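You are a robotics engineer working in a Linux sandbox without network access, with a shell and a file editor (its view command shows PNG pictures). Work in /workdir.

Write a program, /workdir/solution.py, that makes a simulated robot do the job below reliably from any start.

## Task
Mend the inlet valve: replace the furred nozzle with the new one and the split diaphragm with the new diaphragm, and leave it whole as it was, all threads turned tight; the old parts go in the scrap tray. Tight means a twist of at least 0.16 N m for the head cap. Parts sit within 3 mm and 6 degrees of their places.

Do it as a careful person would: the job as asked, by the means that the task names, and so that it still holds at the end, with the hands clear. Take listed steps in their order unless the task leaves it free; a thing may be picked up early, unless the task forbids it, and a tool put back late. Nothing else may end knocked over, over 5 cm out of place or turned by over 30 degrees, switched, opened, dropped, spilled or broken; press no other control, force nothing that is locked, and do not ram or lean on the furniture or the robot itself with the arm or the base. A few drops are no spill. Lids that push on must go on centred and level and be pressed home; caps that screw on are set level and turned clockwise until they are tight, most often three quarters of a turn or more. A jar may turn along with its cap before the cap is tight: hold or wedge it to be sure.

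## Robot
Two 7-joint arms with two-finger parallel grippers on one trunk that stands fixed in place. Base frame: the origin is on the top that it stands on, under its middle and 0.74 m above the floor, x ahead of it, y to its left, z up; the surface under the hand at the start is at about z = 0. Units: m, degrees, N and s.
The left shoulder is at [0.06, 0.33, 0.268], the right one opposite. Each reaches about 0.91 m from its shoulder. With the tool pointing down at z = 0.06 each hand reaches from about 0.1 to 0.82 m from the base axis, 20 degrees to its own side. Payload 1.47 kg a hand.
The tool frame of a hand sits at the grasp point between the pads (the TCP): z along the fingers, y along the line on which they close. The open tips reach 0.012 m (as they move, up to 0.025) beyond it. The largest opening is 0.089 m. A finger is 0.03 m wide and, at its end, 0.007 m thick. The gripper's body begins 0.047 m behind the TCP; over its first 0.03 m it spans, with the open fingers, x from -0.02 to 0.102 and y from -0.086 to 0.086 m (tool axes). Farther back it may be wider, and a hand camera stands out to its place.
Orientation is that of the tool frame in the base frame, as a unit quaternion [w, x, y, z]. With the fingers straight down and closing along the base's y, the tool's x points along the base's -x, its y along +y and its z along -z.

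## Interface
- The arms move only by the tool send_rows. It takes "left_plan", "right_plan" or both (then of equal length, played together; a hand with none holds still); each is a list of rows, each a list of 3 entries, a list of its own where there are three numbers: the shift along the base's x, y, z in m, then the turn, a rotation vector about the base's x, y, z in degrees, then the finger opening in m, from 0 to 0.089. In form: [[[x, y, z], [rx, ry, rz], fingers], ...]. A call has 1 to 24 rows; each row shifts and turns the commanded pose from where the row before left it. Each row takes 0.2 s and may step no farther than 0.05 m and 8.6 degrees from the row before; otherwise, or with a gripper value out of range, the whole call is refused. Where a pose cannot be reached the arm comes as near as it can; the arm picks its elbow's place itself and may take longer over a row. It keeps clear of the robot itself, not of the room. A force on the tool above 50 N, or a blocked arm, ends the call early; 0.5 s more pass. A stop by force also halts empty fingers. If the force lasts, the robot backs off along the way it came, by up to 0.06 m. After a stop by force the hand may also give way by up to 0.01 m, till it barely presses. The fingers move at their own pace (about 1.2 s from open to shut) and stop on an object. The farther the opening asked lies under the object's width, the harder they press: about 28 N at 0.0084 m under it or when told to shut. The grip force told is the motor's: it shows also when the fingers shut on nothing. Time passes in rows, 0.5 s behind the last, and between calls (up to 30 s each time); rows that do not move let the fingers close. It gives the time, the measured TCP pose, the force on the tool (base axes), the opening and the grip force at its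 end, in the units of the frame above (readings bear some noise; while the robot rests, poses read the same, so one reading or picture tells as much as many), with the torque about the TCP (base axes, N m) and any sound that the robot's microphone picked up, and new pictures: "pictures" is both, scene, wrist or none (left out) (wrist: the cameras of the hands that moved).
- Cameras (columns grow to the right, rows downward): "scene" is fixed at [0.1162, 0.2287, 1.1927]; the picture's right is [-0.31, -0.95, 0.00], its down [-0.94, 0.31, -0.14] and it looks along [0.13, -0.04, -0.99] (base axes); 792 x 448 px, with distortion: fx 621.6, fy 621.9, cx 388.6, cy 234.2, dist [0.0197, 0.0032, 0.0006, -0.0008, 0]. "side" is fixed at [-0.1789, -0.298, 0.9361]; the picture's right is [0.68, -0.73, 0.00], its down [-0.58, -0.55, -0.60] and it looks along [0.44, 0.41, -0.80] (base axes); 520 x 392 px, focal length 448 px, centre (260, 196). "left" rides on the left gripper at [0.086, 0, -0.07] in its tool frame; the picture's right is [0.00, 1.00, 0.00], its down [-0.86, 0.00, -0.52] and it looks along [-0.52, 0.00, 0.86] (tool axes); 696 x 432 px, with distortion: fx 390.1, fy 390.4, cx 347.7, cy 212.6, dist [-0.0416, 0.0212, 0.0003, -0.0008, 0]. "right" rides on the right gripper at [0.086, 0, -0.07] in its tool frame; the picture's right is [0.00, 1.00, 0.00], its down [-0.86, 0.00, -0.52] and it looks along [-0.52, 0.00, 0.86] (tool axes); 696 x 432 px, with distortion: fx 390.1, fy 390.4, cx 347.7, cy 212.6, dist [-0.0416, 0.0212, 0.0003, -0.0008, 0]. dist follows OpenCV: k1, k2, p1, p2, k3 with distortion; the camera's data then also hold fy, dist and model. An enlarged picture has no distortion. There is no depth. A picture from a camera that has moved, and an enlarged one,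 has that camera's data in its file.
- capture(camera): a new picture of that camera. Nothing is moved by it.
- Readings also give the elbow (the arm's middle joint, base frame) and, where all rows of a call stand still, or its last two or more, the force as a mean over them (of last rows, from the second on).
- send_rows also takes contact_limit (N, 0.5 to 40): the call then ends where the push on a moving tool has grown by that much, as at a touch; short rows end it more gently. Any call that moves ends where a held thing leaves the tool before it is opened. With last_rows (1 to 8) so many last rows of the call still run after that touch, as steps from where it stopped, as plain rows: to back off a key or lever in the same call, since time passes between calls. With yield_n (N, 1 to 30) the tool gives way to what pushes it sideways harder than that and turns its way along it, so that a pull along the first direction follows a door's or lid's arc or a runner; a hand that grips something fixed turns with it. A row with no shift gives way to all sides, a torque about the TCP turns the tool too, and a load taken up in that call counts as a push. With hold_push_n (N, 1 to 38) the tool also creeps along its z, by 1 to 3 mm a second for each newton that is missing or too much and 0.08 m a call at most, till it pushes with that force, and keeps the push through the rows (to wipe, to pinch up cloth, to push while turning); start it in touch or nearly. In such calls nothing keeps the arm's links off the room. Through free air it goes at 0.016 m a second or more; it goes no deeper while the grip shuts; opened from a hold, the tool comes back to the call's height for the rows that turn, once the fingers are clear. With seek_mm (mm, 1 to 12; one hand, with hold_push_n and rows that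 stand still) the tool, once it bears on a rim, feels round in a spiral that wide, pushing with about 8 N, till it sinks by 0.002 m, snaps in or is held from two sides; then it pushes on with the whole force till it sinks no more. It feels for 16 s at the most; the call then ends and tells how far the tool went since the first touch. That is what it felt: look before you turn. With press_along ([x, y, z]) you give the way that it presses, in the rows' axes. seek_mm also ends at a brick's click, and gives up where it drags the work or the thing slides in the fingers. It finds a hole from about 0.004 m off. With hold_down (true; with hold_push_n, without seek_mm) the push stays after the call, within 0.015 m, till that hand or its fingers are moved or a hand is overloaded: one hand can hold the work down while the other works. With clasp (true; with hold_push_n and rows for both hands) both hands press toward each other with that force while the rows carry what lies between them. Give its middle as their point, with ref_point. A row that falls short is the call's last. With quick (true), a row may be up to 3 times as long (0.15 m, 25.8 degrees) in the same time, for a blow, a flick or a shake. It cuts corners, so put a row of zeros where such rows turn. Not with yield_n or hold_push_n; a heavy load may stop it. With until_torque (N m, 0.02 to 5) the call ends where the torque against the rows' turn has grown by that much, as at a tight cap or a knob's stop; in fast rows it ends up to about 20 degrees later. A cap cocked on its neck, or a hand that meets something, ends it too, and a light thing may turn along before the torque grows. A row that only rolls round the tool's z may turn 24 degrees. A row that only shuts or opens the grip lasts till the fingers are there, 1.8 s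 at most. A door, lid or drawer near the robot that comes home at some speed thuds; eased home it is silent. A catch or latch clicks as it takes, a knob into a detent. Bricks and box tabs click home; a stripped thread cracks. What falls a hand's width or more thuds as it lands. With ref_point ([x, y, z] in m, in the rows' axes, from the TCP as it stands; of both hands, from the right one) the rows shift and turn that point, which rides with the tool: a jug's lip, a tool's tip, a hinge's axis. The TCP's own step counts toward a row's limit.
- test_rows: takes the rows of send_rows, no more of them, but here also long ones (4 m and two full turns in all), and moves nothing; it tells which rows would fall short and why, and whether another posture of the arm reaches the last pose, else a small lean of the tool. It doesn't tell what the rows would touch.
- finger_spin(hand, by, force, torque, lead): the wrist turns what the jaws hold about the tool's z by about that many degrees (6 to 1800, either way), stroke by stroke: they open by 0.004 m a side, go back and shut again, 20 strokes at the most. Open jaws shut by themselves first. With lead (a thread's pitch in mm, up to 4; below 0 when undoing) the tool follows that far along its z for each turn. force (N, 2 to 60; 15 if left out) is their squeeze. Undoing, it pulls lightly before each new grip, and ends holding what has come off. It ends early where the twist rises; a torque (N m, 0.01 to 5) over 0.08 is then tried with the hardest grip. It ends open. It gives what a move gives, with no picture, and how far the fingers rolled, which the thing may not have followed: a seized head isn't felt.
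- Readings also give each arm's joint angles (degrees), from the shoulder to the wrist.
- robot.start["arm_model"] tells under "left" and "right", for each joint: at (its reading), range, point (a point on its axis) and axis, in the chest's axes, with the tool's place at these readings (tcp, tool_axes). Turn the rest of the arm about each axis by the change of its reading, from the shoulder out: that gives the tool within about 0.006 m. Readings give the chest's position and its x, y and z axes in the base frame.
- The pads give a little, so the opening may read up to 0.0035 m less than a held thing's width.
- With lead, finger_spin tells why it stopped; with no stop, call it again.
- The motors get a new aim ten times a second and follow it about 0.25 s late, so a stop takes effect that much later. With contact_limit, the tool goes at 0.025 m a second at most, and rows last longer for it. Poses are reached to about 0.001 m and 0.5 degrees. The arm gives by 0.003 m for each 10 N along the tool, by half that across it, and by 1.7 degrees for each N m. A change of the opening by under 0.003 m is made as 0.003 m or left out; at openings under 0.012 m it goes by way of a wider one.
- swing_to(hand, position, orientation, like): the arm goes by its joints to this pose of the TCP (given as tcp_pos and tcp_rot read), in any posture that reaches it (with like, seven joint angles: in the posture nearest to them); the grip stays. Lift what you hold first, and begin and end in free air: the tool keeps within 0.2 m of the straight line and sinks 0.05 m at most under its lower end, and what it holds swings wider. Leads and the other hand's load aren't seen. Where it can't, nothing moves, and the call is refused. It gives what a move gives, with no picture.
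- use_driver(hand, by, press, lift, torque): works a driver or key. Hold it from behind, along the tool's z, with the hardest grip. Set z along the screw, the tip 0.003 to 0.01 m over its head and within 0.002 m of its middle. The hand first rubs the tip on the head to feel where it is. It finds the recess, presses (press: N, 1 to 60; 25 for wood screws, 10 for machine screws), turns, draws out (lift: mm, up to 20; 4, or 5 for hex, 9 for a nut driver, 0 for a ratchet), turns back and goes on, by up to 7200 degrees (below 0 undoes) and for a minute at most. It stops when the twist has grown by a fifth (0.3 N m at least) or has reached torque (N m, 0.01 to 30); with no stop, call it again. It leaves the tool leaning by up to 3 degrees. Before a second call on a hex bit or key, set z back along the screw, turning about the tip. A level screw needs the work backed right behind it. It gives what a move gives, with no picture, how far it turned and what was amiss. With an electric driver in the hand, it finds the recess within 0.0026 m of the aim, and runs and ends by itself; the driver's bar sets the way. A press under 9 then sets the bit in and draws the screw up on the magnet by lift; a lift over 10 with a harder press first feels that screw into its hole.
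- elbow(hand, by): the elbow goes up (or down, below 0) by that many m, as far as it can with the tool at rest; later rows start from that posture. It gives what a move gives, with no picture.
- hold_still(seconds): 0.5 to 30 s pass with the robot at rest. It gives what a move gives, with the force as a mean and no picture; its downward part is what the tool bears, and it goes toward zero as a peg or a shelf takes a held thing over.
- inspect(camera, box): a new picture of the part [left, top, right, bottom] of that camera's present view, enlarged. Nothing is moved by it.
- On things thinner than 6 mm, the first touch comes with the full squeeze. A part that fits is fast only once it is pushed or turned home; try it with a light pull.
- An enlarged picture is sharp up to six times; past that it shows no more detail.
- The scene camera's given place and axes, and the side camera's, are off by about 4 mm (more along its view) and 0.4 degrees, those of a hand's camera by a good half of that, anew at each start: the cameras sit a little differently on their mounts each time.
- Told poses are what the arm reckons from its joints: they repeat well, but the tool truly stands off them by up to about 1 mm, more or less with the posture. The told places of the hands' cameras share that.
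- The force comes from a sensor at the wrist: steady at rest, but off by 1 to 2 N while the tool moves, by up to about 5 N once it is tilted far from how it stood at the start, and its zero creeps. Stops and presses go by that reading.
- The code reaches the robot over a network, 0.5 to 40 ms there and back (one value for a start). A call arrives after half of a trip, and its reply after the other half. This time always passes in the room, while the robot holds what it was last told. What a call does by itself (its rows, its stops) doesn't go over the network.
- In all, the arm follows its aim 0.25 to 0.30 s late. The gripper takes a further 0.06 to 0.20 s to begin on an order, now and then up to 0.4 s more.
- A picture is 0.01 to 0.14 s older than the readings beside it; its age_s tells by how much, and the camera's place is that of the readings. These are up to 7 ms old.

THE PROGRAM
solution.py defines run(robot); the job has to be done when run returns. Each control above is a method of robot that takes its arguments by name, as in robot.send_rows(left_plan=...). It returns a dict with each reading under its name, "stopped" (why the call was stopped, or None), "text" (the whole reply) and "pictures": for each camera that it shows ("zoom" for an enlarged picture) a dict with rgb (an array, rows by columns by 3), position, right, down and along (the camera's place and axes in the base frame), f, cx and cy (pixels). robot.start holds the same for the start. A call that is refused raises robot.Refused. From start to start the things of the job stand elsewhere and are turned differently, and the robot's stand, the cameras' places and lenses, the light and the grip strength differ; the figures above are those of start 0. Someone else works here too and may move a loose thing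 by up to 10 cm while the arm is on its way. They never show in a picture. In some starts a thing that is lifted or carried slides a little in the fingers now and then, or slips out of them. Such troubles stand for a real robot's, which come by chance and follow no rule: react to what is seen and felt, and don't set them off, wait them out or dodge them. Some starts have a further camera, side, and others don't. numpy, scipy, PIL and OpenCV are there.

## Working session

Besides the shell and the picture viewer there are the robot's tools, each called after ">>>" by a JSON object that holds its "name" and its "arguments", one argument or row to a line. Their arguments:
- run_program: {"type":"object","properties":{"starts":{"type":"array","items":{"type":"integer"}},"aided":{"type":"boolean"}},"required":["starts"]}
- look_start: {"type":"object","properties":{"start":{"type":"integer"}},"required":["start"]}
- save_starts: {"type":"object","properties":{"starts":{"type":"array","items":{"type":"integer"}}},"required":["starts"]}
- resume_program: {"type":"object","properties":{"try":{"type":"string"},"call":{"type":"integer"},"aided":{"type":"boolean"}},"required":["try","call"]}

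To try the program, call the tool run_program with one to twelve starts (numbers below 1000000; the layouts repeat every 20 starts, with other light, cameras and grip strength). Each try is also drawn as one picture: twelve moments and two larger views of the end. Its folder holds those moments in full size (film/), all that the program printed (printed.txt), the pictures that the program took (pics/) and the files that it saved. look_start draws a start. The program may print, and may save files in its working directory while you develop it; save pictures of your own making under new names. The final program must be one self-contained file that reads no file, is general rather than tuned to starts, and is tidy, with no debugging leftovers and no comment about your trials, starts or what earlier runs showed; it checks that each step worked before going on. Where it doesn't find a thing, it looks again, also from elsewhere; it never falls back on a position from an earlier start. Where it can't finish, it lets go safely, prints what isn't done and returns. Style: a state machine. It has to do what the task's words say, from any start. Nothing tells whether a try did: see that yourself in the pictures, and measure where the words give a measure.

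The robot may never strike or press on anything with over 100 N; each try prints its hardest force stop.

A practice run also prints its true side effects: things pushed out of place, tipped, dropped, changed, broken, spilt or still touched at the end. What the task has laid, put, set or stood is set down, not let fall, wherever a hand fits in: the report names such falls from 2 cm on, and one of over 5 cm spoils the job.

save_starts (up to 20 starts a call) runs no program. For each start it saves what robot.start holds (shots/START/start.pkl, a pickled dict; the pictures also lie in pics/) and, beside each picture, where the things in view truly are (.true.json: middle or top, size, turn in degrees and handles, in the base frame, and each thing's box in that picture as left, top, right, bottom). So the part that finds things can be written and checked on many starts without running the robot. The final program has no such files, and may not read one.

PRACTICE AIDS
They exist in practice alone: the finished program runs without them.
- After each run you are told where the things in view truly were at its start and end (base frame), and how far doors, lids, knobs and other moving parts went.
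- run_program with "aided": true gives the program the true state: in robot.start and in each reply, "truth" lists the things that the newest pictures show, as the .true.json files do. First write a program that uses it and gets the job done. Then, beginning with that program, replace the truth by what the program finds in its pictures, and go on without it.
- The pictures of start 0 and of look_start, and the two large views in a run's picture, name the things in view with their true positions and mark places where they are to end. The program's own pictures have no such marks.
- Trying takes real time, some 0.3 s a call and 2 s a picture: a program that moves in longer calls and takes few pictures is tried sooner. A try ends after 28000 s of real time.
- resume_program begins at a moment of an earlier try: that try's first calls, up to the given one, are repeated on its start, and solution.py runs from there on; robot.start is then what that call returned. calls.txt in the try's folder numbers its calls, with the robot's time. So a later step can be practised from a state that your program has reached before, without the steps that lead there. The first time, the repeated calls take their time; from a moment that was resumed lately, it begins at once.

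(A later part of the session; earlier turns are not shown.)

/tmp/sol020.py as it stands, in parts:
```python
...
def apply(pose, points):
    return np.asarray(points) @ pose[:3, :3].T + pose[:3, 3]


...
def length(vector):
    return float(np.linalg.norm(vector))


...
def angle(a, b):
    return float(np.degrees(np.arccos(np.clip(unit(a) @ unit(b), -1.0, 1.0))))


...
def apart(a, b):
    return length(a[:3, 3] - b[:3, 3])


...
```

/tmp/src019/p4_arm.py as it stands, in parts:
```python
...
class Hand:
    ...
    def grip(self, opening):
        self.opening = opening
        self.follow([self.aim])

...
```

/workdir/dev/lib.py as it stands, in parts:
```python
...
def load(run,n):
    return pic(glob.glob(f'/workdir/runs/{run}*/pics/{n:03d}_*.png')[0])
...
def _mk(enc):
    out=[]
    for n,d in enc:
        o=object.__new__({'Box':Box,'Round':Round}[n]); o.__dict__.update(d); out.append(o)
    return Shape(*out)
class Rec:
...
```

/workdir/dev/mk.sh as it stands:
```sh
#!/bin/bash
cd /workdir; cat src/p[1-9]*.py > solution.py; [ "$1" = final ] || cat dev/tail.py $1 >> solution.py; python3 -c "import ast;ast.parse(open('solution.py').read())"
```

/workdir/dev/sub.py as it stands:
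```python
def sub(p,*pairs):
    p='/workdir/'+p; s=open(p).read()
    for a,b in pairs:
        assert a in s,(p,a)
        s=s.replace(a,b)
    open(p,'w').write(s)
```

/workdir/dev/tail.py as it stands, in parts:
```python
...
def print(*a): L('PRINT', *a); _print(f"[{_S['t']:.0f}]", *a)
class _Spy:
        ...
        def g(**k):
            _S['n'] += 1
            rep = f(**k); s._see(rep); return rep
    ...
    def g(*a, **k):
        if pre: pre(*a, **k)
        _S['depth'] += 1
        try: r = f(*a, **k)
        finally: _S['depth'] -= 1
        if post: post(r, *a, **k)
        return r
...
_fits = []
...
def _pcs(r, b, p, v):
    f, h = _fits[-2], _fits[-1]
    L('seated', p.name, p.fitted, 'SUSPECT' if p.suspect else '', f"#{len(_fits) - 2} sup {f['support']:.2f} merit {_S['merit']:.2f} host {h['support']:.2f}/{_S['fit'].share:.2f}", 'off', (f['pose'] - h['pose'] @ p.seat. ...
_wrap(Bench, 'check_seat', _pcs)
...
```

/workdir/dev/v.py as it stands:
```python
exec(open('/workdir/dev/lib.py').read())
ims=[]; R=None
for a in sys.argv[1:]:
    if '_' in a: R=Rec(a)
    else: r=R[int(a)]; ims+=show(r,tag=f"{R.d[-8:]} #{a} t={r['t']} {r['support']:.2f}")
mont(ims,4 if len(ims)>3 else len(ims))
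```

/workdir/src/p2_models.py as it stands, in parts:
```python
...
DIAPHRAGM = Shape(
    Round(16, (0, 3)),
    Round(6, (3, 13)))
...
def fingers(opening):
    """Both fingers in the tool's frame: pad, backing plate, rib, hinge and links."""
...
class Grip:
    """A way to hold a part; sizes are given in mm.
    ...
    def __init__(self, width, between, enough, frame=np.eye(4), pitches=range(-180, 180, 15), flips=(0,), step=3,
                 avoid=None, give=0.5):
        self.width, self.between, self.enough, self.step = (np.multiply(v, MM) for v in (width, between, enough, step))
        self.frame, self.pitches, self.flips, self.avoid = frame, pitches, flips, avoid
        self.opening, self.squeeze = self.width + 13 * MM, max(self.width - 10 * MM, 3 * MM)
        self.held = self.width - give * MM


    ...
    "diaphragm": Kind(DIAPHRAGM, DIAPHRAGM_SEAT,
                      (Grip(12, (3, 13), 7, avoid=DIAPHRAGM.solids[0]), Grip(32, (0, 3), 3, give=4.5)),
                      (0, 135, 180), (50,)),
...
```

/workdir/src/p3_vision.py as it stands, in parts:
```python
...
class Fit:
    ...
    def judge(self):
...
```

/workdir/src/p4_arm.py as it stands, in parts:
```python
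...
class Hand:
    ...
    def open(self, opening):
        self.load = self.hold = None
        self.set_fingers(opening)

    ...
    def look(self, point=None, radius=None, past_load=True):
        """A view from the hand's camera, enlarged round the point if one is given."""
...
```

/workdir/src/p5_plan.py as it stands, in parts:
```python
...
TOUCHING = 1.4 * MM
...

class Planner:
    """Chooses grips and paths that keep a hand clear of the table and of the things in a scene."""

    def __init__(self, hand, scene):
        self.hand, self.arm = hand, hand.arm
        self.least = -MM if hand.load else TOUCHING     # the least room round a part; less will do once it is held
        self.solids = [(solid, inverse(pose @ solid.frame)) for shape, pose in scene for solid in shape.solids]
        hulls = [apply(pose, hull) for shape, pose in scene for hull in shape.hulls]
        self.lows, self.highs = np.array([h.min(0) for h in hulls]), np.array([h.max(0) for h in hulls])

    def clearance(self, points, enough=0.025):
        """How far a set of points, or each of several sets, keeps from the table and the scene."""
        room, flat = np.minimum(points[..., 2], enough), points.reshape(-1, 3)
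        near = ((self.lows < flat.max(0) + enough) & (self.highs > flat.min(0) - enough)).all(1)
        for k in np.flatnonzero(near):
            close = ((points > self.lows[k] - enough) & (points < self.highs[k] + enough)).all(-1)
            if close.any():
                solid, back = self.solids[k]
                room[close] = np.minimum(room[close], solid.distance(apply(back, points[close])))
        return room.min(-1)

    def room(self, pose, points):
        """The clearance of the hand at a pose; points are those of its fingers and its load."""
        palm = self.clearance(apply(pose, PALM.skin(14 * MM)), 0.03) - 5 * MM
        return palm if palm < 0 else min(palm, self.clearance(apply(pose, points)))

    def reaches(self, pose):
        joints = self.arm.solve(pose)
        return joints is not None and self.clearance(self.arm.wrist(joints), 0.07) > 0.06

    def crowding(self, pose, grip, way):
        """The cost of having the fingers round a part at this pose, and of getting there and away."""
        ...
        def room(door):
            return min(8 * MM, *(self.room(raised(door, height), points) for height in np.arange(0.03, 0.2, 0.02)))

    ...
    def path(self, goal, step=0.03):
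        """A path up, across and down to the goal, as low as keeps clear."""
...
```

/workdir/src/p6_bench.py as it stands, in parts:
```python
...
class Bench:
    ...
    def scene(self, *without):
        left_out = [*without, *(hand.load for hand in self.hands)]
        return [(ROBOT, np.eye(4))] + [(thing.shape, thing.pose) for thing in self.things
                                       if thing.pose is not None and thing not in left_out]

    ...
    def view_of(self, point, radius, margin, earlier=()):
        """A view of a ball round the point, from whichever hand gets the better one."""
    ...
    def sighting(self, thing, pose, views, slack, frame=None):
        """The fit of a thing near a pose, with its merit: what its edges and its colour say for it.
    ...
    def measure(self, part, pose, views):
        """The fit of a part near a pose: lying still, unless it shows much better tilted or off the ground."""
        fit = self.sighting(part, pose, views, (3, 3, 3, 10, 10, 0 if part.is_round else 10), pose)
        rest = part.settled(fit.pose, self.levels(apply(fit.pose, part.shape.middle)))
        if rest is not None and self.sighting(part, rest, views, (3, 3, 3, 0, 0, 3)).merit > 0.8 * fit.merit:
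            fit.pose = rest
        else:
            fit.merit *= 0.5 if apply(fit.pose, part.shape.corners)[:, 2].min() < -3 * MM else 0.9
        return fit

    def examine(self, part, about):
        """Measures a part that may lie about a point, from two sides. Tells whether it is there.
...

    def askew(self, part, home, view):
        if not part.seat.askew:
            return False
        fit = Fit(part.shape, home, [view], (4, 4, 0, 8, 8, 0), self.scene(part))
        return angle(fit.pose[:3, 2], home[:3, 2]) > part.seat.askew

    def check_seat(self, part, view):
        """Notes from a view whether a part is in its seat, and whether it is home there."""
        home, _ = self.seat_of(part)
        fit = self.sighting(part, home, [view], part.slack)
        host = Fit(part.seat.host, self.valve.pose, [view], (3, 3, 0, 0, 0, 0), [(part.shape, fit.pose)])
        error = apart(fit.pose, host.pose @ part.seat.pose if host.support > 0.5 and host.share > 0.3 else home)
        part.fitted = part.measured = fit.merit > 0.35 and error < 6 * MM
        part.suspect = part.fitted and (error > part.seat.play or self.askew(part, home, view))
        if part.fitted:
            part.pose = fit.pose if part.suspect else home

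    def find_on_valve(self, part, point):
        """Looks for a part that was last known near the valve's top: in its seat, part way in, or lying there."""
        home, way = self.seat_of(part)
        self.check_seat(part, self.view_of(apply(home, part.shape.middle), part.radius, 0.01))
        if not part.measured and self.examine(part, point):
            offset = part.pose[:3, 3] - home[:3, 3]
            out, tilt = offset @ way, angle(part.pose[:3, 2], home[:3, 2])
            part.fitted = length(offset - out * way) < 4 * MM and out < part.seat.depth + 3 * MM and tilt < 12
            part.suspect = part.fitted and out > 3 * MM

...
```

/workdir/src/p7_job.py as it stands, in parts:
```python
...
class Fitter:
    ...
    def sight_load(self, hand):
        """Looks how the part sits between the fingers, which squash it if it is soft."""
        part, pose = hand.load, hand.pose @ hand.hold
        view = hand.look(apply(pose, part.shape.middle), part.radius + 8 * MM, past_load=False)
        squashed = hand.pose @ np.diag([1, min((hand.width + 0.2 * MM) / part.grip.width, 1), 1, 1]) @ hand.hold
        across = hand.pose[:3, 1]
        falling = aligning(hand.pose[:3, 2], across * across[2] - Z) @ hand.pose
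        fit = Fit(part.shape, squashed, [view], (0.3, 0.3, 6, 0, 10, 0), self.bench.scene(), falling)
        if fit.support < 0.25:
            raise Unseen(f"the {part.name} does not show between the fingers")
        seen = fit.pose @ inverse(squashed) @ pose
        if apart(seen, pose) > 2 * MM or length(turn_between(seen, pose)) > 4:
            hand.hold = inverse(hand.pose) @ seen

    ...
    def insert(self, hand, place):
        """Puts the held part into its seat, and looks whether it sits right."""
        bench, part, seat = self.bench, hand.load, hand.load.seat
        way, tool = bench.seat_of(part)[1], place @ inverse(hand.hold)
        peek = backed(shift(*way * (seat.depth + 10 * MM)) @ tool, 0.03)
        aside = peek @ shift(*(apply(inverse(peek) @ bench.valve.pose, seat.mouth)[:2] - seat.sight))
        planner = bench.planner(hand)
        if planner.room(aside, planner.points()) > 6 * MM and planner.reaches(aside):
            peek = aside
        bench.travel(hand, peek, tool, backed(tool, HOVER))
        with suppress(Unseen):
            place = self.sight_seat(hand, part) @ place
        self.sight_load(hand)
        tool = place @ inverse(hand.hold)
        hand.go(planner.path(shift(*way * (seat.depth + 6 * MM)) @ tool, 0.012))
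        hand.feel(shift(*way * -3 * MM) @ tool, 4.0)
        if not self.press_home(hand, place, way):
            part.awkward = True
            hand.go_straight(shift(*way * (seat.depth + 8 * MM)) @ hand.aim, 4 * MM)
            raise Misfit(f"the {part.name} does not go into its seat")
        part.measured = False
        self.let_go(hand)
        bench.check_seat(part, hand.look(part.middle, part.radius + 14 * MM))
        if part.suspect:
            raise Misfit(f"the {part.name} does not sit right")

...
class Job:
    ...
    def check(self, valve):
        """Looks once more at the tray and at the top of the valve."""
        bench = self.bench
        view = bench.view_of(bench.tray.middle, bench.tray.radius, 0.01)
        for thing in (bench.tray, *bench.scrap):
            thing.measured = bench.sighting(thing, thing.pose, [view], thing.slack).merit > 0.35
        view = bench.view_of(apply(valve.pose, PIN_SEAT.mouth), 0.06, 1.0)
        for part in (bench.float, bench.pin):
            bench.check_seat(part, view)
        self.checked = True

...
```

View /tmp/a.png

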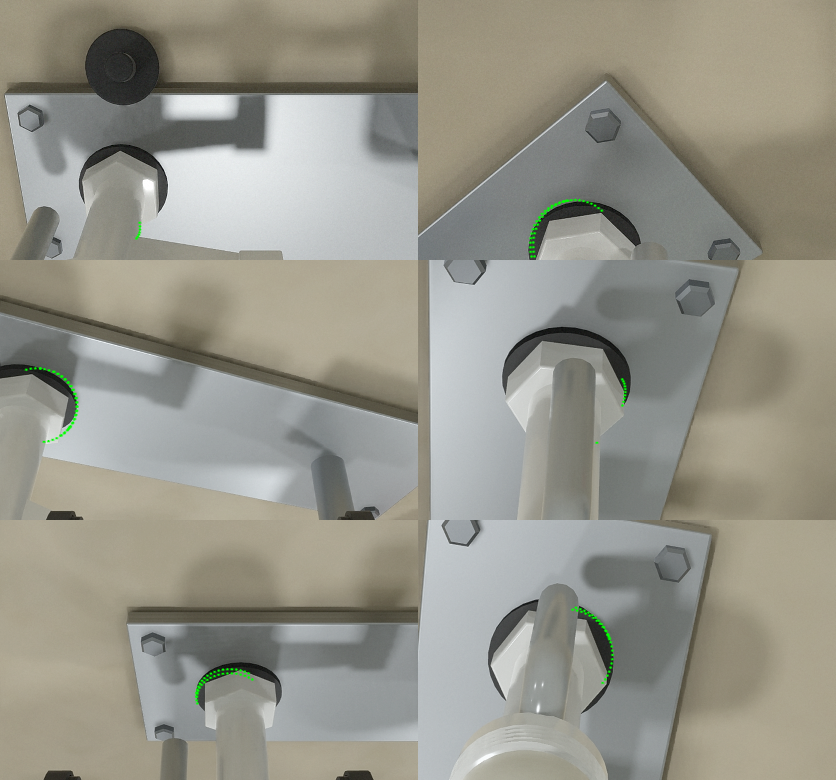

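```bash
cd /workdir; cat > /tmp/ed.py <<'EOF'
exec(open('/workdir/dev/sub.py').read())
sub('src/p5_plan.py',
('''class Planner:
    """Chooses grips and paths that keep a hand clear of the table and of the things in a scene."""

    def __init__(self, hand, scene):
        self.hand, self.arm = hand, hand.arm
        self.least = -MM if hand.load else TOUCHING     # the least room round a part; less will do once it is held
''','''class Obstacles:
    """The table and the things in a scene."""

    def __init__(self, scene):
'''),
('''        return room.min(-1)

''','''        return room.min(-1)


class Planner(Obstacles):
    """Chooses grips and paths that keep a hand clear of the obstacles."""

    def __init__(self, hand, scene):
        super().__init__(scene)
        self.hand, self.arm = hand, hand.arm
        self.least = -MM if hand.load else TOUCHING     # the least room round a part; less will do once it is held

'''))
sub('src/p6_bench.py',
("""        if rest is not None and self.sighting(part, rest, views, (3, 3, 3, 0, 0, 3)).merit > 0.8 * fit.merit:
            fit.pose = rest
        else:
            fit.merit *= 0.5 if apply(fit.pose, part.shape.corners)[:, 2].min() < -3 * MM else 0.9
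""","""        if rest is not None and self.sighting(part, rest, views, (3, 3, 3, 0, 0, 3)).merit > 0.8 * fit.merit:
            fit.pose = rest
        else:
            fit.merit *= 0.9
        if Obstacles([(BASE, self.valve.pose)]).clearance(apply(fit.pose, part.shape.corners)) < -4 * MM:
            fit.merit *= 0.3
"""))
EOF
python3 /tmp/ed.py; python3 dev/t38.py 020_start61 018_start22 | grep -v "False"; dev/lg.sh 020_start69 "DROP new dia" 62 190 | grep -v "calibrate\|last fit"
```

```text
 020_start61 22 new nozzle True [-0.3  0.5 -0.5] 0.0/0 d=6 m=0.90 still 9s
 020_start61 29 new diaphragm True [-0.4 -0.3 -0.5] 0.0/0 d=1 m=0.96 still 4s
 020_start61 45 head cap True [-0.6 -0.6 -0.5] 90.0/90 d=2 m=0.86 still 4s
 020_start61 56 seat ring True [0.4 0.1 0. ] 180.0/180 d=2 m=0.93 still 4s
 020_start61 111 new diaphragm True [-0.5  0.1 -0.2] 135.0/134 d=3 m=0.68 still 3s
 020_start61 119 new diaphragm True [-0.1 -0.8 -0.2] 135.0/134 d=3 m=0.76 still 3s
 020_start61 127 new diaphragm True [ 0.2 -0.4 -0.2] 135.0/134 d=3 m=0.95 still 3s
 020_start61 135 new diaphragm True [ 0.8 -0.9 -0.2] 135.0/134 d=3 m=0.95 still 3s
 020_start61 143 new diaphragm True [ 0.4 -0.4 -0.2] 135.0/134 d=3 m=0.94 still 3s
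 020_start61 151 new diaphragm True [ 0.3 -0.1 -0.2] 135.0/134 d=3 m=0.95 still 3s
 020_start61 159 new diaphragm True [ 0.  -0.1 -0.2] 135.0/134 d=3 m=0.95 still 3s
 020_start61 167 new diaphragm True [-0.1 -0.2 -0.2] 135.0/134 d=3 m=0.95 still 3s
 020_start61 175 new diaphragm True [ 0.6 -0.7 -0.2] 135.0/134 d=3 m=0.97 still 3s
 018_start22 22 new nozzle True [-0.3  0.2 -0.5] 0.0/0 d=6 m=0.96 still 4s
 524.6 c339 62s DROP new diaphragm at [ 157.8 -136.8 214.3] row 8/14
 525.7 c340 62s SOUND heard thud
 528.3 c342 62s PRINT Could not fit the new diaphragm: the new diaphragm slipped out of the fingers.
 528.3 c342 62s == FIND new diaphragm
 531.5 c346 63s examine new diaphragm [ 279.6 -148.8 6.5]
 540.9 c354 67s examined new diaphragm True #83.. 22:0.75 22:0.75 23:0.77 22:0.78 22:0.75 14:0.73 166:0.75 157:0.85 157:0.82 err [0.6 1.2 0.7] tilt 22/21 yaw -30.1|-8/65.0
 540.9 c354 67s == FIT new diaphragm
 540.9 c354 67s choose new diaphragm right p=[ 293.3 -148. 34.4] a=[38. -1. 16. 15.] hold [-0. 0 23.4] pitch 0 w12 cost 0.4
 550.2 c358 67s sight_loose new diaphragm #92 sup 0.71 share 1.00 merit 0.71 moved [ 0.2 -0.8 0 0. 0 -1.2] err [0.7 0.4 0.7] tilt 22/21 yaw -31.3|-9/65.0
 555.4 c361 67s closed new diaphragm w=10.4 F=[-0.1 0.7 -0.3]
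 556.6 c362 68s place right p=[230.3 -24.6 170.9] a=[61. 5. 0 0.] tilt 0
 560.9 c366 68s sight_seat new diaphragm #93 sup 0.84 share 0.84 moved [-0.4 0 0. 0 0. 0 ] valve err [-0.1 0.4] yaw 0.06
 560.9 c367 68s sight_load new diaphragm #94 sup 0.61 share 0.48 moved [-0. 0.6 -1.5 0 7.5 0 ] err [0.9 1.1 1.5] tilt 7/1 yaw 0.1|-115/95.0 | CHANGED from err [ 0.4 1.3 0 ] tilt 0/1 yaw 0.3|
 564.8 c369 68s feel True left [0.8 0.8 6.7] F [-0.2 0.4 0 ] right p=[231.3 -20.9 172.9] a=[61. 5. -1. 8.]
 568.7 c373 68s seated new diaphragm True SUSPECT #96 sup 0.87 merit 0.83 host 0.74/0.68 off [ -5.8 -10. ] [-0. 0.3] err [ -0.2 0.8 -141.5] tilt 0/0 yaw 0.1|0/96.0
 568.7 c373 68s PRINT Could not fit the new diaphragm: the new diaphragm does not sit right.
 568.7 c373 68s == PUT_ASIDE new diaphragm
 568.7 c373 69s choose new diaphragm right p=[229.9 -25. 170.9] a=[61. -1. 0 0.] hold [-0. 0 23.4] pitch 0 w12 cost 1.0
 571.4 c377 69s sight_seat new diaphragm #98 sup 0.87 share 0.98 moved [0.1 0.6 0 0. 0 0. ] valve err [-0. 1.1] yaw 0.06
 576.8 c380 69s closed new diaphragm w=10.4 F=[-0.2 0.6 -0.1]
 578.1 c381 69s place right p=[ 580. -280. 29.9] a=[ 6. -6. 0 0.] tilt 0
 584.1 c385 69s sight_load new diaphragm #99 sup 0.67 share 0.47 moved [-0.2 -0.3 -1.2 0 2.1 0 ] err [ 0.1 1.1 -0.6] tilt 0/0 yaw -60.1|-58/37.0 
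 588.9 c387 69s feel True left [-0.3 0 5.6] F [-0.5 0.4 0.3] right p=[ 579.7 -280. 29.5] a=[ 6. -6. 0 0.]
 592.7 c391 69s sight_loose new diaphragm #100 sup 0.83 share 1.00 merit 0.83 moved [-0.7 -0.2 0 0. 0 0. ] err [ 0.3 0.8 -0.5] tilt 0/0 yaw -60.0|0/36.0
 592.7 c391 69s == PUT_ASIDE seat ring
 592.7 c391 71s choose seat ring right p=[230. -23.9 152.4] a=[61. -1. 0 0.] hold [-0. 0 19.4] pitch 0 w39 cost 1.2
 601.3 c395 72s sight_seat seat ring #101 sup 0.81 share 0.93 moved [-0. -0.8 0 0. 0 0. ] valve err [-0.1 0.3] yaw 0.06
 606.1 c398 72s closed seat ring w=38.8 F=[-0.2 0.5 -0.3]
 608.1 c399 72s place right p=[ 412. -532. 30.4] a=[-30. 0 -0. 0] tilt 0
 615.9 c404 72s sight_load seat ring #102 sup 0.63 share 0.99 moved [ 0.1 -0.1 -0.1 0 -2.9 0 ] err [0.3 0.9 0.3] tilt 0/0 yaw -90.1|-31/180.0 
 620.7 c406 72s feel True left [-0.1 -0.3 6. ] F [ 0 0.5 -0.2] right p=[ 411.9 -532.3 30.4] a=[-30. 0 0. 0]
 624.6 c410 72s sight_loose seat ring #103 sup 0.84 share 1.00 merit 0.84 moved [ 0.1 -0.6 0 0. 0 -0. ] err [0.1 0.4 0 ] tilt 0/0 yaw -90.0|0/180.0
 624.6 c410 72s == FIT seat ring
 624.6 c410 73s choose seat ring right p=[ 412.1 -532.6 30.4] a=[-30. 0 0. 0] hold [ 0 0. 19.4] pitch 0 w39 cost 0.1
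 627.6 c414 73s sight_loose seat ring #104 sup 0.83 share 1.00 merit 0.83 moved [-0. 0 0. 0 0. 0] err [0.1 0.4 0 ] tilt 0/0 yaw -90.0|0/180.0
 632.4 c417 73s closed seat ring w=38.8 F=[ 0.2 0.5 -0.1]
 633.5 c418 73s place right p=[229.9 -24.7 152.4] a=[61. -1. 0 -0.] tilt 0
 641.3 c423 74s sight_seat seat ring #105 sup 0.83 share 0.98 moved [0.2 0.1 0 0. 0 0. ] valve err [0.1 0.4] yaw 0.06
 641.3 c424 74s sight_load seat ring #106 sup 0.65 share 0.99 moved [ 0 0.1 -0.1 0 2. 0 ] err [-0.2 0.4 -0.3] tilt 0/0 yaw -0.1|-105/-90.0 
 650.1 c427 74s feel True left [-0. 0.1 3. ] F [ 0 0.4 -0.1] right p=[230.1 -24.4 152.4] a=[61. -1. 0 -0.]
 654.0 c431 74s seated seat ring True #107 sup 0.81 merit 0.81 host 0.87/0.67 off [0.2 0.2] [0.2 0.1] err [-0.6 -0.4 0 ] tilt 0/0 yaw 0.1|0/-90.0
 654.0 c431 74s == FIT new diaphragm
 654.0 c431 74s choose new diaphragm right p=[ 579.3 -280.2 29.9] a=[ 5. -5. 0 0.] hold [-0. 0 23.4] pitch 0 w12 cost 0.1
 660.5 c435 75s sight_loose new diaphragm #109 sup 0.84 share 1.00 merit 0.84 moved [ 0 -0.1 0 0. 0 0. ] err [ 0.3 0.7 -0.5] tilt 0/0 yaw -60.0|0/36.0
 665.9 c438 75s closed new diaphragm w=10.4 F=[ 0.2 0.4 -0.1]
 667.0 c439 75s place right p=[230.1 -24.6 170.9] a=[61. -1. 0 -0.] tilt 0
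 673.4 c443 75s sight_seat new diaphragm #110 sup 0.82 share 0.93 moved [0.2 0.4 0 0. 0 0. ] valve err [0.3 0.8] yaw 0.06
 673.4 c444 75s sight_load new diaphragm #111 sup 0.66 share 0.48 moved [-0.2 0.4 -0.6 0 1.3 0 ] err [-0.1 -0.5 -0.6] tilt 0/1 yaw -0.2|113/97.0 
 678.4 c446 75s feel True left [-0.1 0.1 2.3] F [-0.2 0.3 0.4] right p=[230.1 -24.1 170.2] a=[61. -1. 0 0.]
 682.1 c450 76s seated new diaphragm True SUSPECT #113 sup 0.89 merit 0.82 host 0.85/0.72 off [-8.1 -7.3] [ 0.4 0 ] err [ -0.3 -0.2 -141.5] tilt 0/0 yaw 0.1|0/96.0
 682.1 c450 76s PRINT Could not fit the new diaphragm: the new diaphragm does not sit right.
 682.1 c450 76s == PUT_ASIDE new diaphragm
 682.1 c450 76s choose new diaphragm right p=[231.2 -23.5 170.9] a=[61. -1. 0 0.] hold [-0. 0 23.4] pitch 0 w12 cost 1.0
 684.9 c454 76s sight_seat new diaphragm #115 sup 0.83 share 1.00 moved [0.1 0.1 0 0. 0 0. ] valve err [0.4 0.9] yaw 0.06
 690.5 c457 76s closed new diaphragm w=10.4 F=[ 0.1 0.7 -0.2]
 691.9 c458 76s place right p=[ 580. -280. 29.9] a=[ 6. -6. 0 -0.] tilt 0
 697.8 c462 77s sight_load new diaphragm #116 sup 0.57 share 0.47 moved [-0. -0.3 -2. 0 8.3 0 ] err [1.8 1.1 1.7] tilt 8/0 yaw -59.8|-177/36.0 | CHANGED from err [ 1.5 0.7 -0.2] tilt 0/0 yaw
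 708.5 c470 77s PRINT Could not put the new diaphragm aside: the right hand fell short of its goal.
```

```bash
cd /workdir; cat > dev/t39.py <<'EOF'
exec(open('/workdir/dev/lib.py').read())
# askew fits and diaphragm sight_load fits against truth
for run in sorted(glob.glob('/workdir/runs/0[12][7890]_*')):
    if not os.path.exists(run+'/fits.pkl'): continue
    F=pickle.load(open(run+'/fits.pkl','rb'))
    for k,f in enumerate(F):
        if tuple(f['slack'])==(4,4,0,8,8,0):
            t=f['truth']['new diaphragm']; v=f['views'][0]
            print('ASK',run[-11:],k,f"{angle(f['pose'][:3,2],Z):.1f} truth {t.get('tilt')} z {t['centre'][2]*1000:.1f} sup {f['support']:.2f} eye-tilt {angle(v['pose'][:3,3]-f['pose'][:3,3],Z):.0f}")
EOF
python3 dev/t39.py | awk '{print $2,$3,$4,$6,$8,$10,$12}' | sort -k3 -n | column -c 200; python3 dev/v.py 020_start69 94 97 114 116
```

```text
bash: column: command not found
```

View /tmp/a.png

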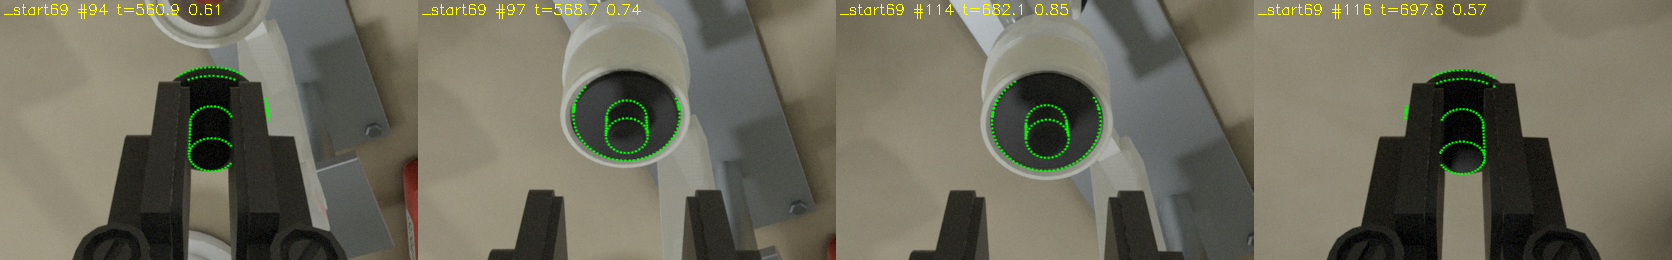

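```bash
cd /workdir; cat > dev/t39.py <<'EOF'
exec(open('/workdir/dev/lib.py').read())
# askew fits and sight_load fits against truth
A=[];B=[]
for run in sorted(glob.glob('/workdir/runs/0[12][7890]_*')):
    if not os.path.exists(run+'/fits.pkl'): continue
    R=Rec(run)
    for k,f in enumerate(R.f):
        if tuple(f['slack'])==(4,4,0,8,8,0):
            t=f['truth']['new diaphragm']
            A.append((round(angle(f['pose'][:3,2],Z),1),t.get('tilt'),run[-11:].replace('_start','/'),k))
        if tuple(f['slack'])==(0.3,0.3,6,0,10,0):
            sh=_mk(f['shape']); m=apply(f['pose'],sh.middle)
            nm,t=min(f['truth'].items(),key=lambda x:length(m-x[1]['centre']))
            rot=angle(f['pose'][:3,2],f['start'][:3,2]); d=apart(f['pose'],f['start'])*1000
            if rot>3 or d>1.7:
                r=R[k]; g=object.__new__(Fit); g.shape,g.views,g.scene,g.pose,g.slack,g.axes=r['shape'],r['views'],r['scene'],r['start'],np.array(r['slack']),r['axes']; g.judge()
                e0=length(apply(f['start'],sh.middle)-t['centre'])*1000; e1=length(m-t['centre'])*1000
                B.append(f"{nm:16s}{run[-11:]} #{k} rot {rot:.1f} d {d:.1f} sup {g.support:.2f}->{f['support']:.2f} err {e0:.1f}->{e1:.1f} tilt {angle(f['start'][:3,2],Z):.0f}->{angle(f['pose'][:3,2],Z):.0f}/{t.get('tilt')}")
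print(sorted(A)); print('\n'.join(sorted(B)))
EOF
python3 dev/t39.py
```

```text
[(0.3, 0, '019/33', 74), (0.7, 0, '020/66', 81), (1.1, 0, '019/32', 69), (1.1, 0, '019/59', 77), (1.1, 0, '020/69', 130), (1.3, 0, '019/42', 70), (1.4, 0, '019/49', 72), (1.8, 0, '020/64', 113), (2.0, 0, '019/30', 68), (2.3, 0, '019/35', 69), (2.4, 0, '020/71', 93), (3.0, 0, '019/34', 69), (3.1, 0, '020/68', 125), (3.3, 0, '019/47', 95), (3.4, 0, '020/65', 79), (3.6, 0, '019/36', 69), (4.4, 0, '020/69', 114), (4.6, 0, '020/69', 97), (5.5, 0, '019/47', 78), (5.5, 0, '020/64', 96)]
float arm       018_start29 #36 rot 3.1 d 4.2 sup 0.63->0.91 err 3.9->2.8 tilt 0->3/1
float arm       018_start37 #36 rot 1.9 d 1.9 sup 0.84->0.87 err 0.4->2.9 tilt 0->2/0
float arm       018_start37 #84 rot 0.6 d 1.8 sup 0.80->0.88 err 0.3->2.3 tilt 0->1/0
float arm       019_start30 #77 rot 0.6 d 1.9 sup 0.74->0.85 err 1.0->1.0 tilt 0->1/0
float arm       019_start33 #136 rot 1.9 d 2.5 sup 0.67->0.83 err 13.7->13.3 tilt 1->1/1
float arm       019_start33 #140 rot 2.2 d 5.2 sup 0.38->0.89 err 13.4->10.7 tilt 0->2/2
float arm       019_start33 #88 rot 0.7 d 1.9 sup 0.71->0.88 err 8.9->8.6 tilt 0->1/1
float arm       019_start49 #37 rot 0.5 d 2.2 sup 0.80->0.85 err 1.2->1.0 tilt 0->1/0
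float arm       020_start63 #45 rot 1.7 d 6.4 sup 0.28->0.94 err 6.1->1.7 tilt 0->2/1
float arm       020_start65 #41 rot 1.8 d 4.2 sup 0.34->0.94 err 5.0->2.5 tilt 0->2/1
float arm       020_start65 #88 rot 1.4 d 2.3 sup 0.70->0.88 err 1.9->1.1 tilt 0->1/1
float arm       020_start66 #41 rot 1.8 d 2.3 sup 0.75->0.83 err 1.6->1.7 tilt 0->2/0
float arm       020_start68 #185 rot 6.7 d 6.4 sup 0.61->0.77 err 2.6->2.4 tilt 0->7/5
furred nozzle   019_start47 #52 rot 1.4 d 1.8 sup 0.30->0.77 err 0.5->1.5 tilt 0->2/0
furred nozzle   020_start68 #89 rot 3.2 d 1.8 sup 0.34->0.64 err 0.9->1.3 tilt 90->93/90
head cap        019_start32 #40 rot 2.1 d 4.7 sup 0.26->0.78 err 5.6->1.0 tilt 0->2/2
head cap        019_start36 #72 rot 2.5 d 4.5 sup 0.21->0.74 err 5.1->1.0 tilt 0->3/3
head cap        019_start42 #41 rot 1.3 d 4.6 sup 0.24->0.78 err 5.2->0.7 tilt 1->1/1
new diaphragm   018_start23 #66 rot 5.3 d 0.8 sup 0.56->0.73 err 1.6->1.8 tilt 0->6/1
new diaphragm   018_start26 #67 rot 3.3 d 0.3 sup 0.53->0.83 err 1.1->1.3 tilt 0->3/1
new diaphragm   018_start27 #82 rot 7.0 d 1.0 sup 0.33->0.62 err 1.7->1.2 tilt 0->7/1
new diaphragm   018_start29 #65 rot 8.1 d 0.9 sup 0.65->0.61 err 0.3->0.3 tilt 0->8/0
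new diaphragm   018_start29 #66 rot 4.7 d 0.7 sup 0.60->0.79 err 0.9->1.1 tilt 0->4/8
new diaphragm   018_start31 #77 rot 6.3 d 0.8 sup 0.48->0.72 err 0.3->0.4 tilt 0->6/1
new diaphragm   018_start31 #81 rot 5.8 d 0.7 sup 0.54->0.68 err 0.5->0.6 tilt 0->6/0
new diaphragm   018_start31 #85 rot 6.4 d 1.3 sup 0.61->0.70 err 1.1->1.8 tilt 0->6/1
new diaphragm   018_start37 #65 rot 6.6 d 0.9 sup 0.59->0.77 err 0.6->0.3 tilt 0->7/2
new diaphragm   018_start37 #69 rot 7.3 d 0.9 sup 0.53->0.76 err 0.7->0.3 tilt 0->7/1
new diaphragm   018_start37 #73 rot 5.9 d 1.2 sup 0.55->0.80 err 0.6->0.8 tilt 0->6/1
new diaphragm   018_start38 #66 rot 0.1 d 2.1 sup 0.59->0.82 err 1.8->3.4 tilt 0->1/1
new diaphragm   019_start30 #65 rot 5.4 d 0.9 sup 0.47->0.73 err 0.7->1.1 tilt 0->6/1
new diaphragm   019_start32 #66 rot 8.3 d 1.1 sup 0.30->0.70 err 0.2->0.7 tilt 0->8/1
new diaphragm   019_start33 #71 rot 4.0 d 0.8 sup 0.70->0.74 err 0.8->1.2 tilt 0->4/1
new diaphragm   019_start34 #66 rot 7.0 d 0.9 sup 0.32->0.72 err 0.8->0.6 tilt 0->7/2
new diaphragm   019_start35 #66 rot 5.9 d 0.9 sup 0.38->0.76 err 1.4->0.8 tilt 0->6/1
new diaphragm   019_start36 #66 rot 6.1 d 0.9 sup 0.75->0.79 err 1.3->1.5 tilt 0->6/1
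new diaphragm   019_start42 #67 rot 3.9 d 0.4 sup 0.70->0.79 err 1.3->1.6 tilt 0->4/2
new diaphragm   019_start47 #71 rot 2.9 d 2.7 sup 0.27->0.55 err 3.3->3.2 tilt 0->3/1
new diaphragm   019_start49 #69 rot 3.6 d 0.7 sup 0.64->0.89 err 1.2->1.0 tilt 0->3/2
new diaphragm   019_start59 #70 rot 0.4 d 3.2 sup 0.49->0.66 err 3.4->5.0 tilt 0->0/0
new diaphragm   019_start59 #74 rot 6.6 d 0.8 sup 0.63->0.75 err 0.2->0.3 tilt 0->6/1
new diaphragm   020_start64 #110 rot 6.5 d 0.9 sup 0.42->0.61 err 0.7->0.9 tilt 0->6/2
new diaphragm   020_start64 #93 rot 7.5 d 1.0 sup 0.32->0.60 err 1.2->1.4 tilt 0->7/1
new diaphragm   020_start64 #98 rot 6.1 d 0.9 sup 0.59->0.67 err 0.9->1.3 tilt 0->6/0
new diaphragm   020_start69 #116 rot 8.3 d 2.3 sup 0.49->0.57 err 1.7->2.5 tilt 0->8/0
new diaphragm   020_start69 #127 rot 6.6 d 1.6 sup 0.45->0.69 err 0.9->0.9 tilt 0->7/1
new diaphragm   020_start69 #94 rot 7.5 d 1.9 sup 0.41->0.61 err 1.4->2.0 tilt 0->7/1
new diaphragm   020_start71 #90 rot 6.4 d 0.9 sup 0.68->0.78 err 2.0->2.1 tilt 0->6/0
new nozzle      020_start65 #66 rot 1.3 d 1.8 sup 0.32->0.84 err 2.3->0.8 tilt 0->1/1
pivot pin       018_start20 #33 rot 4.6 d 1.7 sup 0.75->0.87 err 1.1->1.0 tilt 90->85/92
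pivot pin       018_start21 #33 rot 3.6 d 2.1 sup 0.54->0.87 err 2.1->2.2 tilt 90->86/92
pivot pin       018_start23 #33 rot 2.9 d 1.7 sup 0.70->0.90 err 1.4->1.2 tilt 90->87/93
pivot pin       018_start26 #33 rot 3.2 d 1.3 sup 0.77->0.89 err 0.5->0.6 tilt 90->87/92
pivot pin       018_start27 #34 rot 4.3 d 2.4 sup 0.59->0.86 err 1.1->1.0 tilt 90->86/93
pivot pin       018_start29 #33 rot 3.2 d 1.7 sup 0.71->0.90 err 1.0->1.0 tilt 90->87/93
pivot pin       018_start31 #35 rot 4.4 d 1.8 sup 0.77->0.90 err 1.1->1.1 tilt 90->85/93
pivot pin       018_start37 #33 rot 4.3 d 2.0 sup 0.63->0.87 err 1.1->1.1 tilt 90->86/93
pivot pin       018_start38 #34 rot 3.9 d 1.0 sup 0.78->0.91 err 1.0->0.8 tilt 90->86/93
pivot pin       018_start39 #34 rot 3.5 d 1.3 sup 0.74->0.90 err 0.8->0.7 tilt 90->87/93
pivot pin       019_start30 #33 rot 4.6 d 2.5 sup 0.60->0.88 err 1.1->0.8 tilt 90->85/93
pivot pin       019_start32 #33 rot 3.5 d 1.0 sup 0.79->0.92 err 0.8->1.0 tilt 90->87/93
pivot pin       019_start33 #125 rot 5.0 d 7.0 sup 0.36->0.78 err 11.4->14.0 tilt 90->95/83
pivot pin       019_start33 #127 rot 2.4 d 2.6 sup 0.28->0.64 err 17.8->19.1 tilt 90->93/80
pivot pin       019_start33 #183 rot 0.8 d 4.0 sup 0.52->0.85 err 4.3->4.6 tilt 90->91/88
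pivot pin       019_start33 #33 rot 4.8 d 2.0 sup 0.70->0.86 err 2.4->2.2 tilt 90->85/93
pivot pin       019_start34 #33 rot 5.2 d 2.0 sup 0.75->0.88 err 1.0->0.9 tilt 90->85/93
pivot pin       019_start35 #33 rot 4.1 d 2.2 sup 0.63->0.90 err 0.8->0.5 tilt 90->86/92
pivot pin       019_start36 #33 rot 4.6 d 2.1 sup 0.73->0.90 err 1.9->1.9 tilt 90->85/93
pivot pin       019_start40 #33 rot 3.4 d 0.8 sup 0.82->0.94 err 0.8->1.3 tilt 90->87/92
pivot pin       019_start42 #34 rot 5.2 d 1.9 sup 0.72->0.87 err 0.3->0.2 tilt 90->85/93
pivot pin       019_start47 #34 rot 3.9 d 1.6 sup 0.74->0.88 err 1.2->1.0 tilt 90->86/92
pivot pin       019_start48 #33 rot 4.4 d 0.5 sup 0.74->0.86 err 1.7->1.0 tilt 90->86/93
pivot pin       019_start49 #34 rot 4.4 d 1.6 sup 0.75->0.88 err 1.2->1.1 tilt 90->86/92
pivot pin       019_start59 #34 rot 4.7 d 2.5 sup 0.61->0.88 err 1.0->1.1 tilt 90->85/93
pivot pin       020_start61 #38 rot 4.9 d 1.6 sup 0.77->0.88 err 0.2->0.1 tilt 90->85/93
pivot pin       020_start64 #38 rot 5.1 d 2.1 sup 0.65->0.84 err 0.6->0.3 tilt 90->85/93
pivot pin       020_start65 #38 rot 3.3 d 1.1 sup 0.80->0.91 err 0.6->0.7 tilt 90->87/92
pivot pin       020_start66 #38 rot 4.4 d 1.5 sup 0.74->0.89 err 1.1->1.0 tilt 90->86/93
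pivot pin       020_start67 #39 rot 4.9 d 2.0 sup 0.70->0.85 err 1.4->1.3 tilt 90->85/93
pivot pin       020_start69 #38 rot 5.1 d 1.3 sup 0.76->0.89 err 0.4->1.0 tilt 90->85/93
pivot pin       020_start70 #38 rot 5.0 d 2.1 sup 0.68->0.85 err 1.3->1.4 tilt 90->85/93
seat ring       018_start20 #47 rot 3.7 d 0.7 sup 0.73->0.73 err 0.4->0.4 tilt 0->4/0
seat ring       018_start21 #47 rot 1.2 d 2.5 sup 0.43->0.62 err 3.8->1.7 tilt 0->1/0
seat ring       018_start26 #61 rot 3.1 d 0.6 sup 0.71->0.71 err 0.9->0.9 tilt 0->3/0
seat ring       018_start29 #47 rot 3.9 d 2.5 sup 0.51->0.68 err 2.4->0.2 tilt 0->4/0
seat ring       019_start32 #47 rot 0.9 d 5.1 sup 0.28->0.58 err 6.1->1.4 tilt 0->1/0
seat ring       019_start32 #61 rot 3.0 d 0.6 sup 0.68->0.64 err 1.1->1.1 tilt 0->3/0
seat ring       019_start33 #47 rot 1.9 d 2.0 sup 0.62->0.78 err 2.1->0.9 tilt 0->2/2
seat ring       019_start34 #61 rot 3.3 d 1.0 sup 0.51->0.68 err 1.7->1.8 tilt 0->3/0
seat ring       019_start35 #47 rot 3.7 d 0.6 sup 0.73->0.71 err 0.9->0.8 tilt 0->4/0
seat ring       019_start49 #48 rot 3.4 d 0.5 sup 0.68->0.64 err 1.8->1.6 tilt 0->3/0
seat ring       020_start61 #77 rot 4.5 d 0.9 sup 0.44->0.86 err 0.7->1.2 tilt 0->5/1
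seat ring       020_start63 #74 rot 2.1 d 4.4 sup 0.28->0.70 err 5.3->1.3 tilt 0->2/0
split diaphragm 018_start23 #44 rot 7.4 d 0.8 sup 0.45->0.87 err 1.7->1.4 tilt 0->7/0
split diaphragm 018_start26 #44 rot 7.0 d 0.9 sup 0.53->0.64 err 0.5->0.6 tilt 0->7/1
split diaphragm 019_start30 #44 rot 4.3 d 1.2 sup 0.60->0.72 err 0.8->1.0 tilt 0->4/0
split diaphragm 019_start32 #44 rot 4.5 d 1.3 sup 0.53->0.71 err 1.1->0.5 tilt 0->5/2
split diaphragm 019_start33 #44 rot 3.7 d 0.4 sup 0.61->0.79 err 0.9->1.2 tilt 1->4/0
split diaphragm 019_start34 #44 rot 6.6 d 0.9 sup 0.63->0.75 err 0.6->1.0 tilt 0->7/0
split diaphragm 019_start40 #44 rot 4.4 d 0.7 sup 0.42->0.66 err 0.8->0.7 tilt 0->5/0
split diaphragm 019_start42 #45 rot 4.7 d 0.9 sup 0.61->0.82 err 0.5->0.7 tilt 0->4/0
split diaphragm 019_start47 #45 rot 3.4 d 0.5 sup 0.71->0.78 err 0.8->1.1 tilt 0->3/0
split diaphragm 019_start49 #45 rot 6.3 d 1.3 sup 0.60->0.80 err 0.7->1.2 tilt 0->6/0
split diaphragm 020_start63 #58 rot 7.1 d 1.0 sup 0.50->0.70 err 0.3->0.3 tilt 0->7/1
split diaphragm 020_start64 #49 rot 8.4 d 1.0 sup 0.54->0.74 err 0.3->0.4 tilt 0->8/0
split diaphragm 020_start65 #49 rot 5.4 d 0.8 sup 0.56->0.70 err 0.9->1.0 tilt 0->6/0
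```

```bash
cd /workdir; cat > /tmp/ed.py <<'EOF'
exec(open('/workdir/dev/sub.py').read())
sub('src/p2_models.py',("Grip(12, (3, 13), 7, avoid=DIAPHRAGM.solids[0]), Grip(32","Grip(12, (3, 13), 7, avoid=DIAPHRAGM.solids[0], give=1.5), Grip(32"),
("self.held = self.width - give * MM","self.held, self.soft = self.width - give * MM, give > 1"))
sub('src/p7_job.py',
('"""Looks how the part sits between the fingers, which squash it if it is soft."""','"""Looks how the part sits between the fingers. They squash a soft one, whose tilt then cannot be told."""'),
("""        fit = Fit(part.shape, squashed, [view], (0.3, 0.3, 6, 0, 10, 0), self.bench.scene(), falling)
""","""        slack = (0.3, 0.3, 6, 0, 0 if part.grip.soft else 10, 0)
        fit = Fit(part.shape, squashed, [view], slack, self.bench.scene(), falling)
"""),
("""        bench.check_seat(part, hand.look(part.middle, part.radius + 14 * MM))
        if part.suspect:
""","""        view = hand.look(part.middle, part.radius + 14 * MM)
        bench.check_seat(part, [view])
        if part.suspect:
            bench.check_seat(part, [view, bench.view_of(part.middle, part.radius, 14 * MM, [view.eye])])
        if part.suspect:
"""),("bench.check_seat(part, view)","bench.check_seat(part, [view])"))
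sub('src/p6_bench.py',
("def askew(self, part, home, view):","def askew(self, part, home, views):"),("fit = Fit(part.shape, home, [view], (4","fit = Fit(part.shape, home, views, (4"),
('''    def check_seat(self, part, view):
        """Notes from a view''','''    def check_seat(self, part, views):
        """Notes from some views'''),("self.sighting(part, home, [view], part.slack)","self.sighting(part, home, views, part.slack)"),
("self.valve.pose, [view], (3, 3","self.valve.pose, views, (3, 3"),("self.askew(part, home, view))","self.askew(part, home, views))"),
("self.check_seat(part, self.view_of(apply(home, part.shape.middle), part.radius, 0.01))","self.check_seat(part, [self.view_of(apply(home, part.shape.middle), part.radius, 0.01)])"))
sub('dev/tail.py',("""    f, h = _fits[-2], _fits[-1]
""","""    k = len(_fits) - 1; ask = ''
    if tuple(_fits[k]['slack']) == (4, 4, 0, 8, 8, 0): ask = f"askew {angle(_fits[k]['pose'][:3, 2], Z):.1f}"; k -= 1
    f, h = _fits[k - 1], _fits[k]
"""),("""f"#{len(_fits) - 2} sup {f['support']:.2f}""","""ask, f"#{k - 1} sup {f['support']:.2f}"""))
EOF
python3 /tmp/ed.py; dev/mk.sh dev/inj2.py; cat > /tmp/t.py <<'EOF'
exec(open('/workdir/dev/lib.py').read())
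# soft sight_load without tilt
for run in sorted(glob.glob('/workdir/runs/0[12][90]_*')):
    R=Rec(run)
    for k,f in enumerate(R.f):
        if tuple(f['slack'])==(0.3,0.3,6,0,10,0) and len(f['shape'])==2 and f['shape'][0][1]['half'][0]<0.017:
            r=R[k]; g=Fit(r['shape'],r['start'],r['views'],(0.3,0.3,6,0,0,0),r['scene'],r['frame'])
            m=apply(g.pose,r['shape'].middle); nm,t=min(f['truth'].items(),key=lambda x:length(m-x[1]['centre']))
            print(f"{g.support:.2f}:{g.offset[2]*6:.1f}({(t['centre'][2]-apply(f['start'],r['shape'].middle)[2])*-1000:.1f})",end=' ')
EOF
python3 /tmp/t.py; timeout 250 python3 dev/t35.py 2 4 "FIT float arm"
```

```text
47 float arm tilt 90 hd 126 at [313.  -2.] rel [-17. -78.] STUCK 2s
42 float arm tilt 90 hd -63 at [319. 139.] rel [39. 14.] STUCK 2s
29 float arm tilt 90 hd -81 at [281. -47.] rel [ 51. -22.] STUCK 2s
59 float arm tilt 90 hd -6 at [ 496. -364.] rel [ 265. -289.] 26[1](r 3.6) GO(r 0.9) 2sTraceback (most recent call last):
  File "/tmp/t.py", line 4, in <module>
    R=Rec(run)
  File "<string>", line 101, in __init__
FileNotFoundError: [Errno 2] No such file or directory: '/workdir/runs/010_start1/fits.pkl'
```

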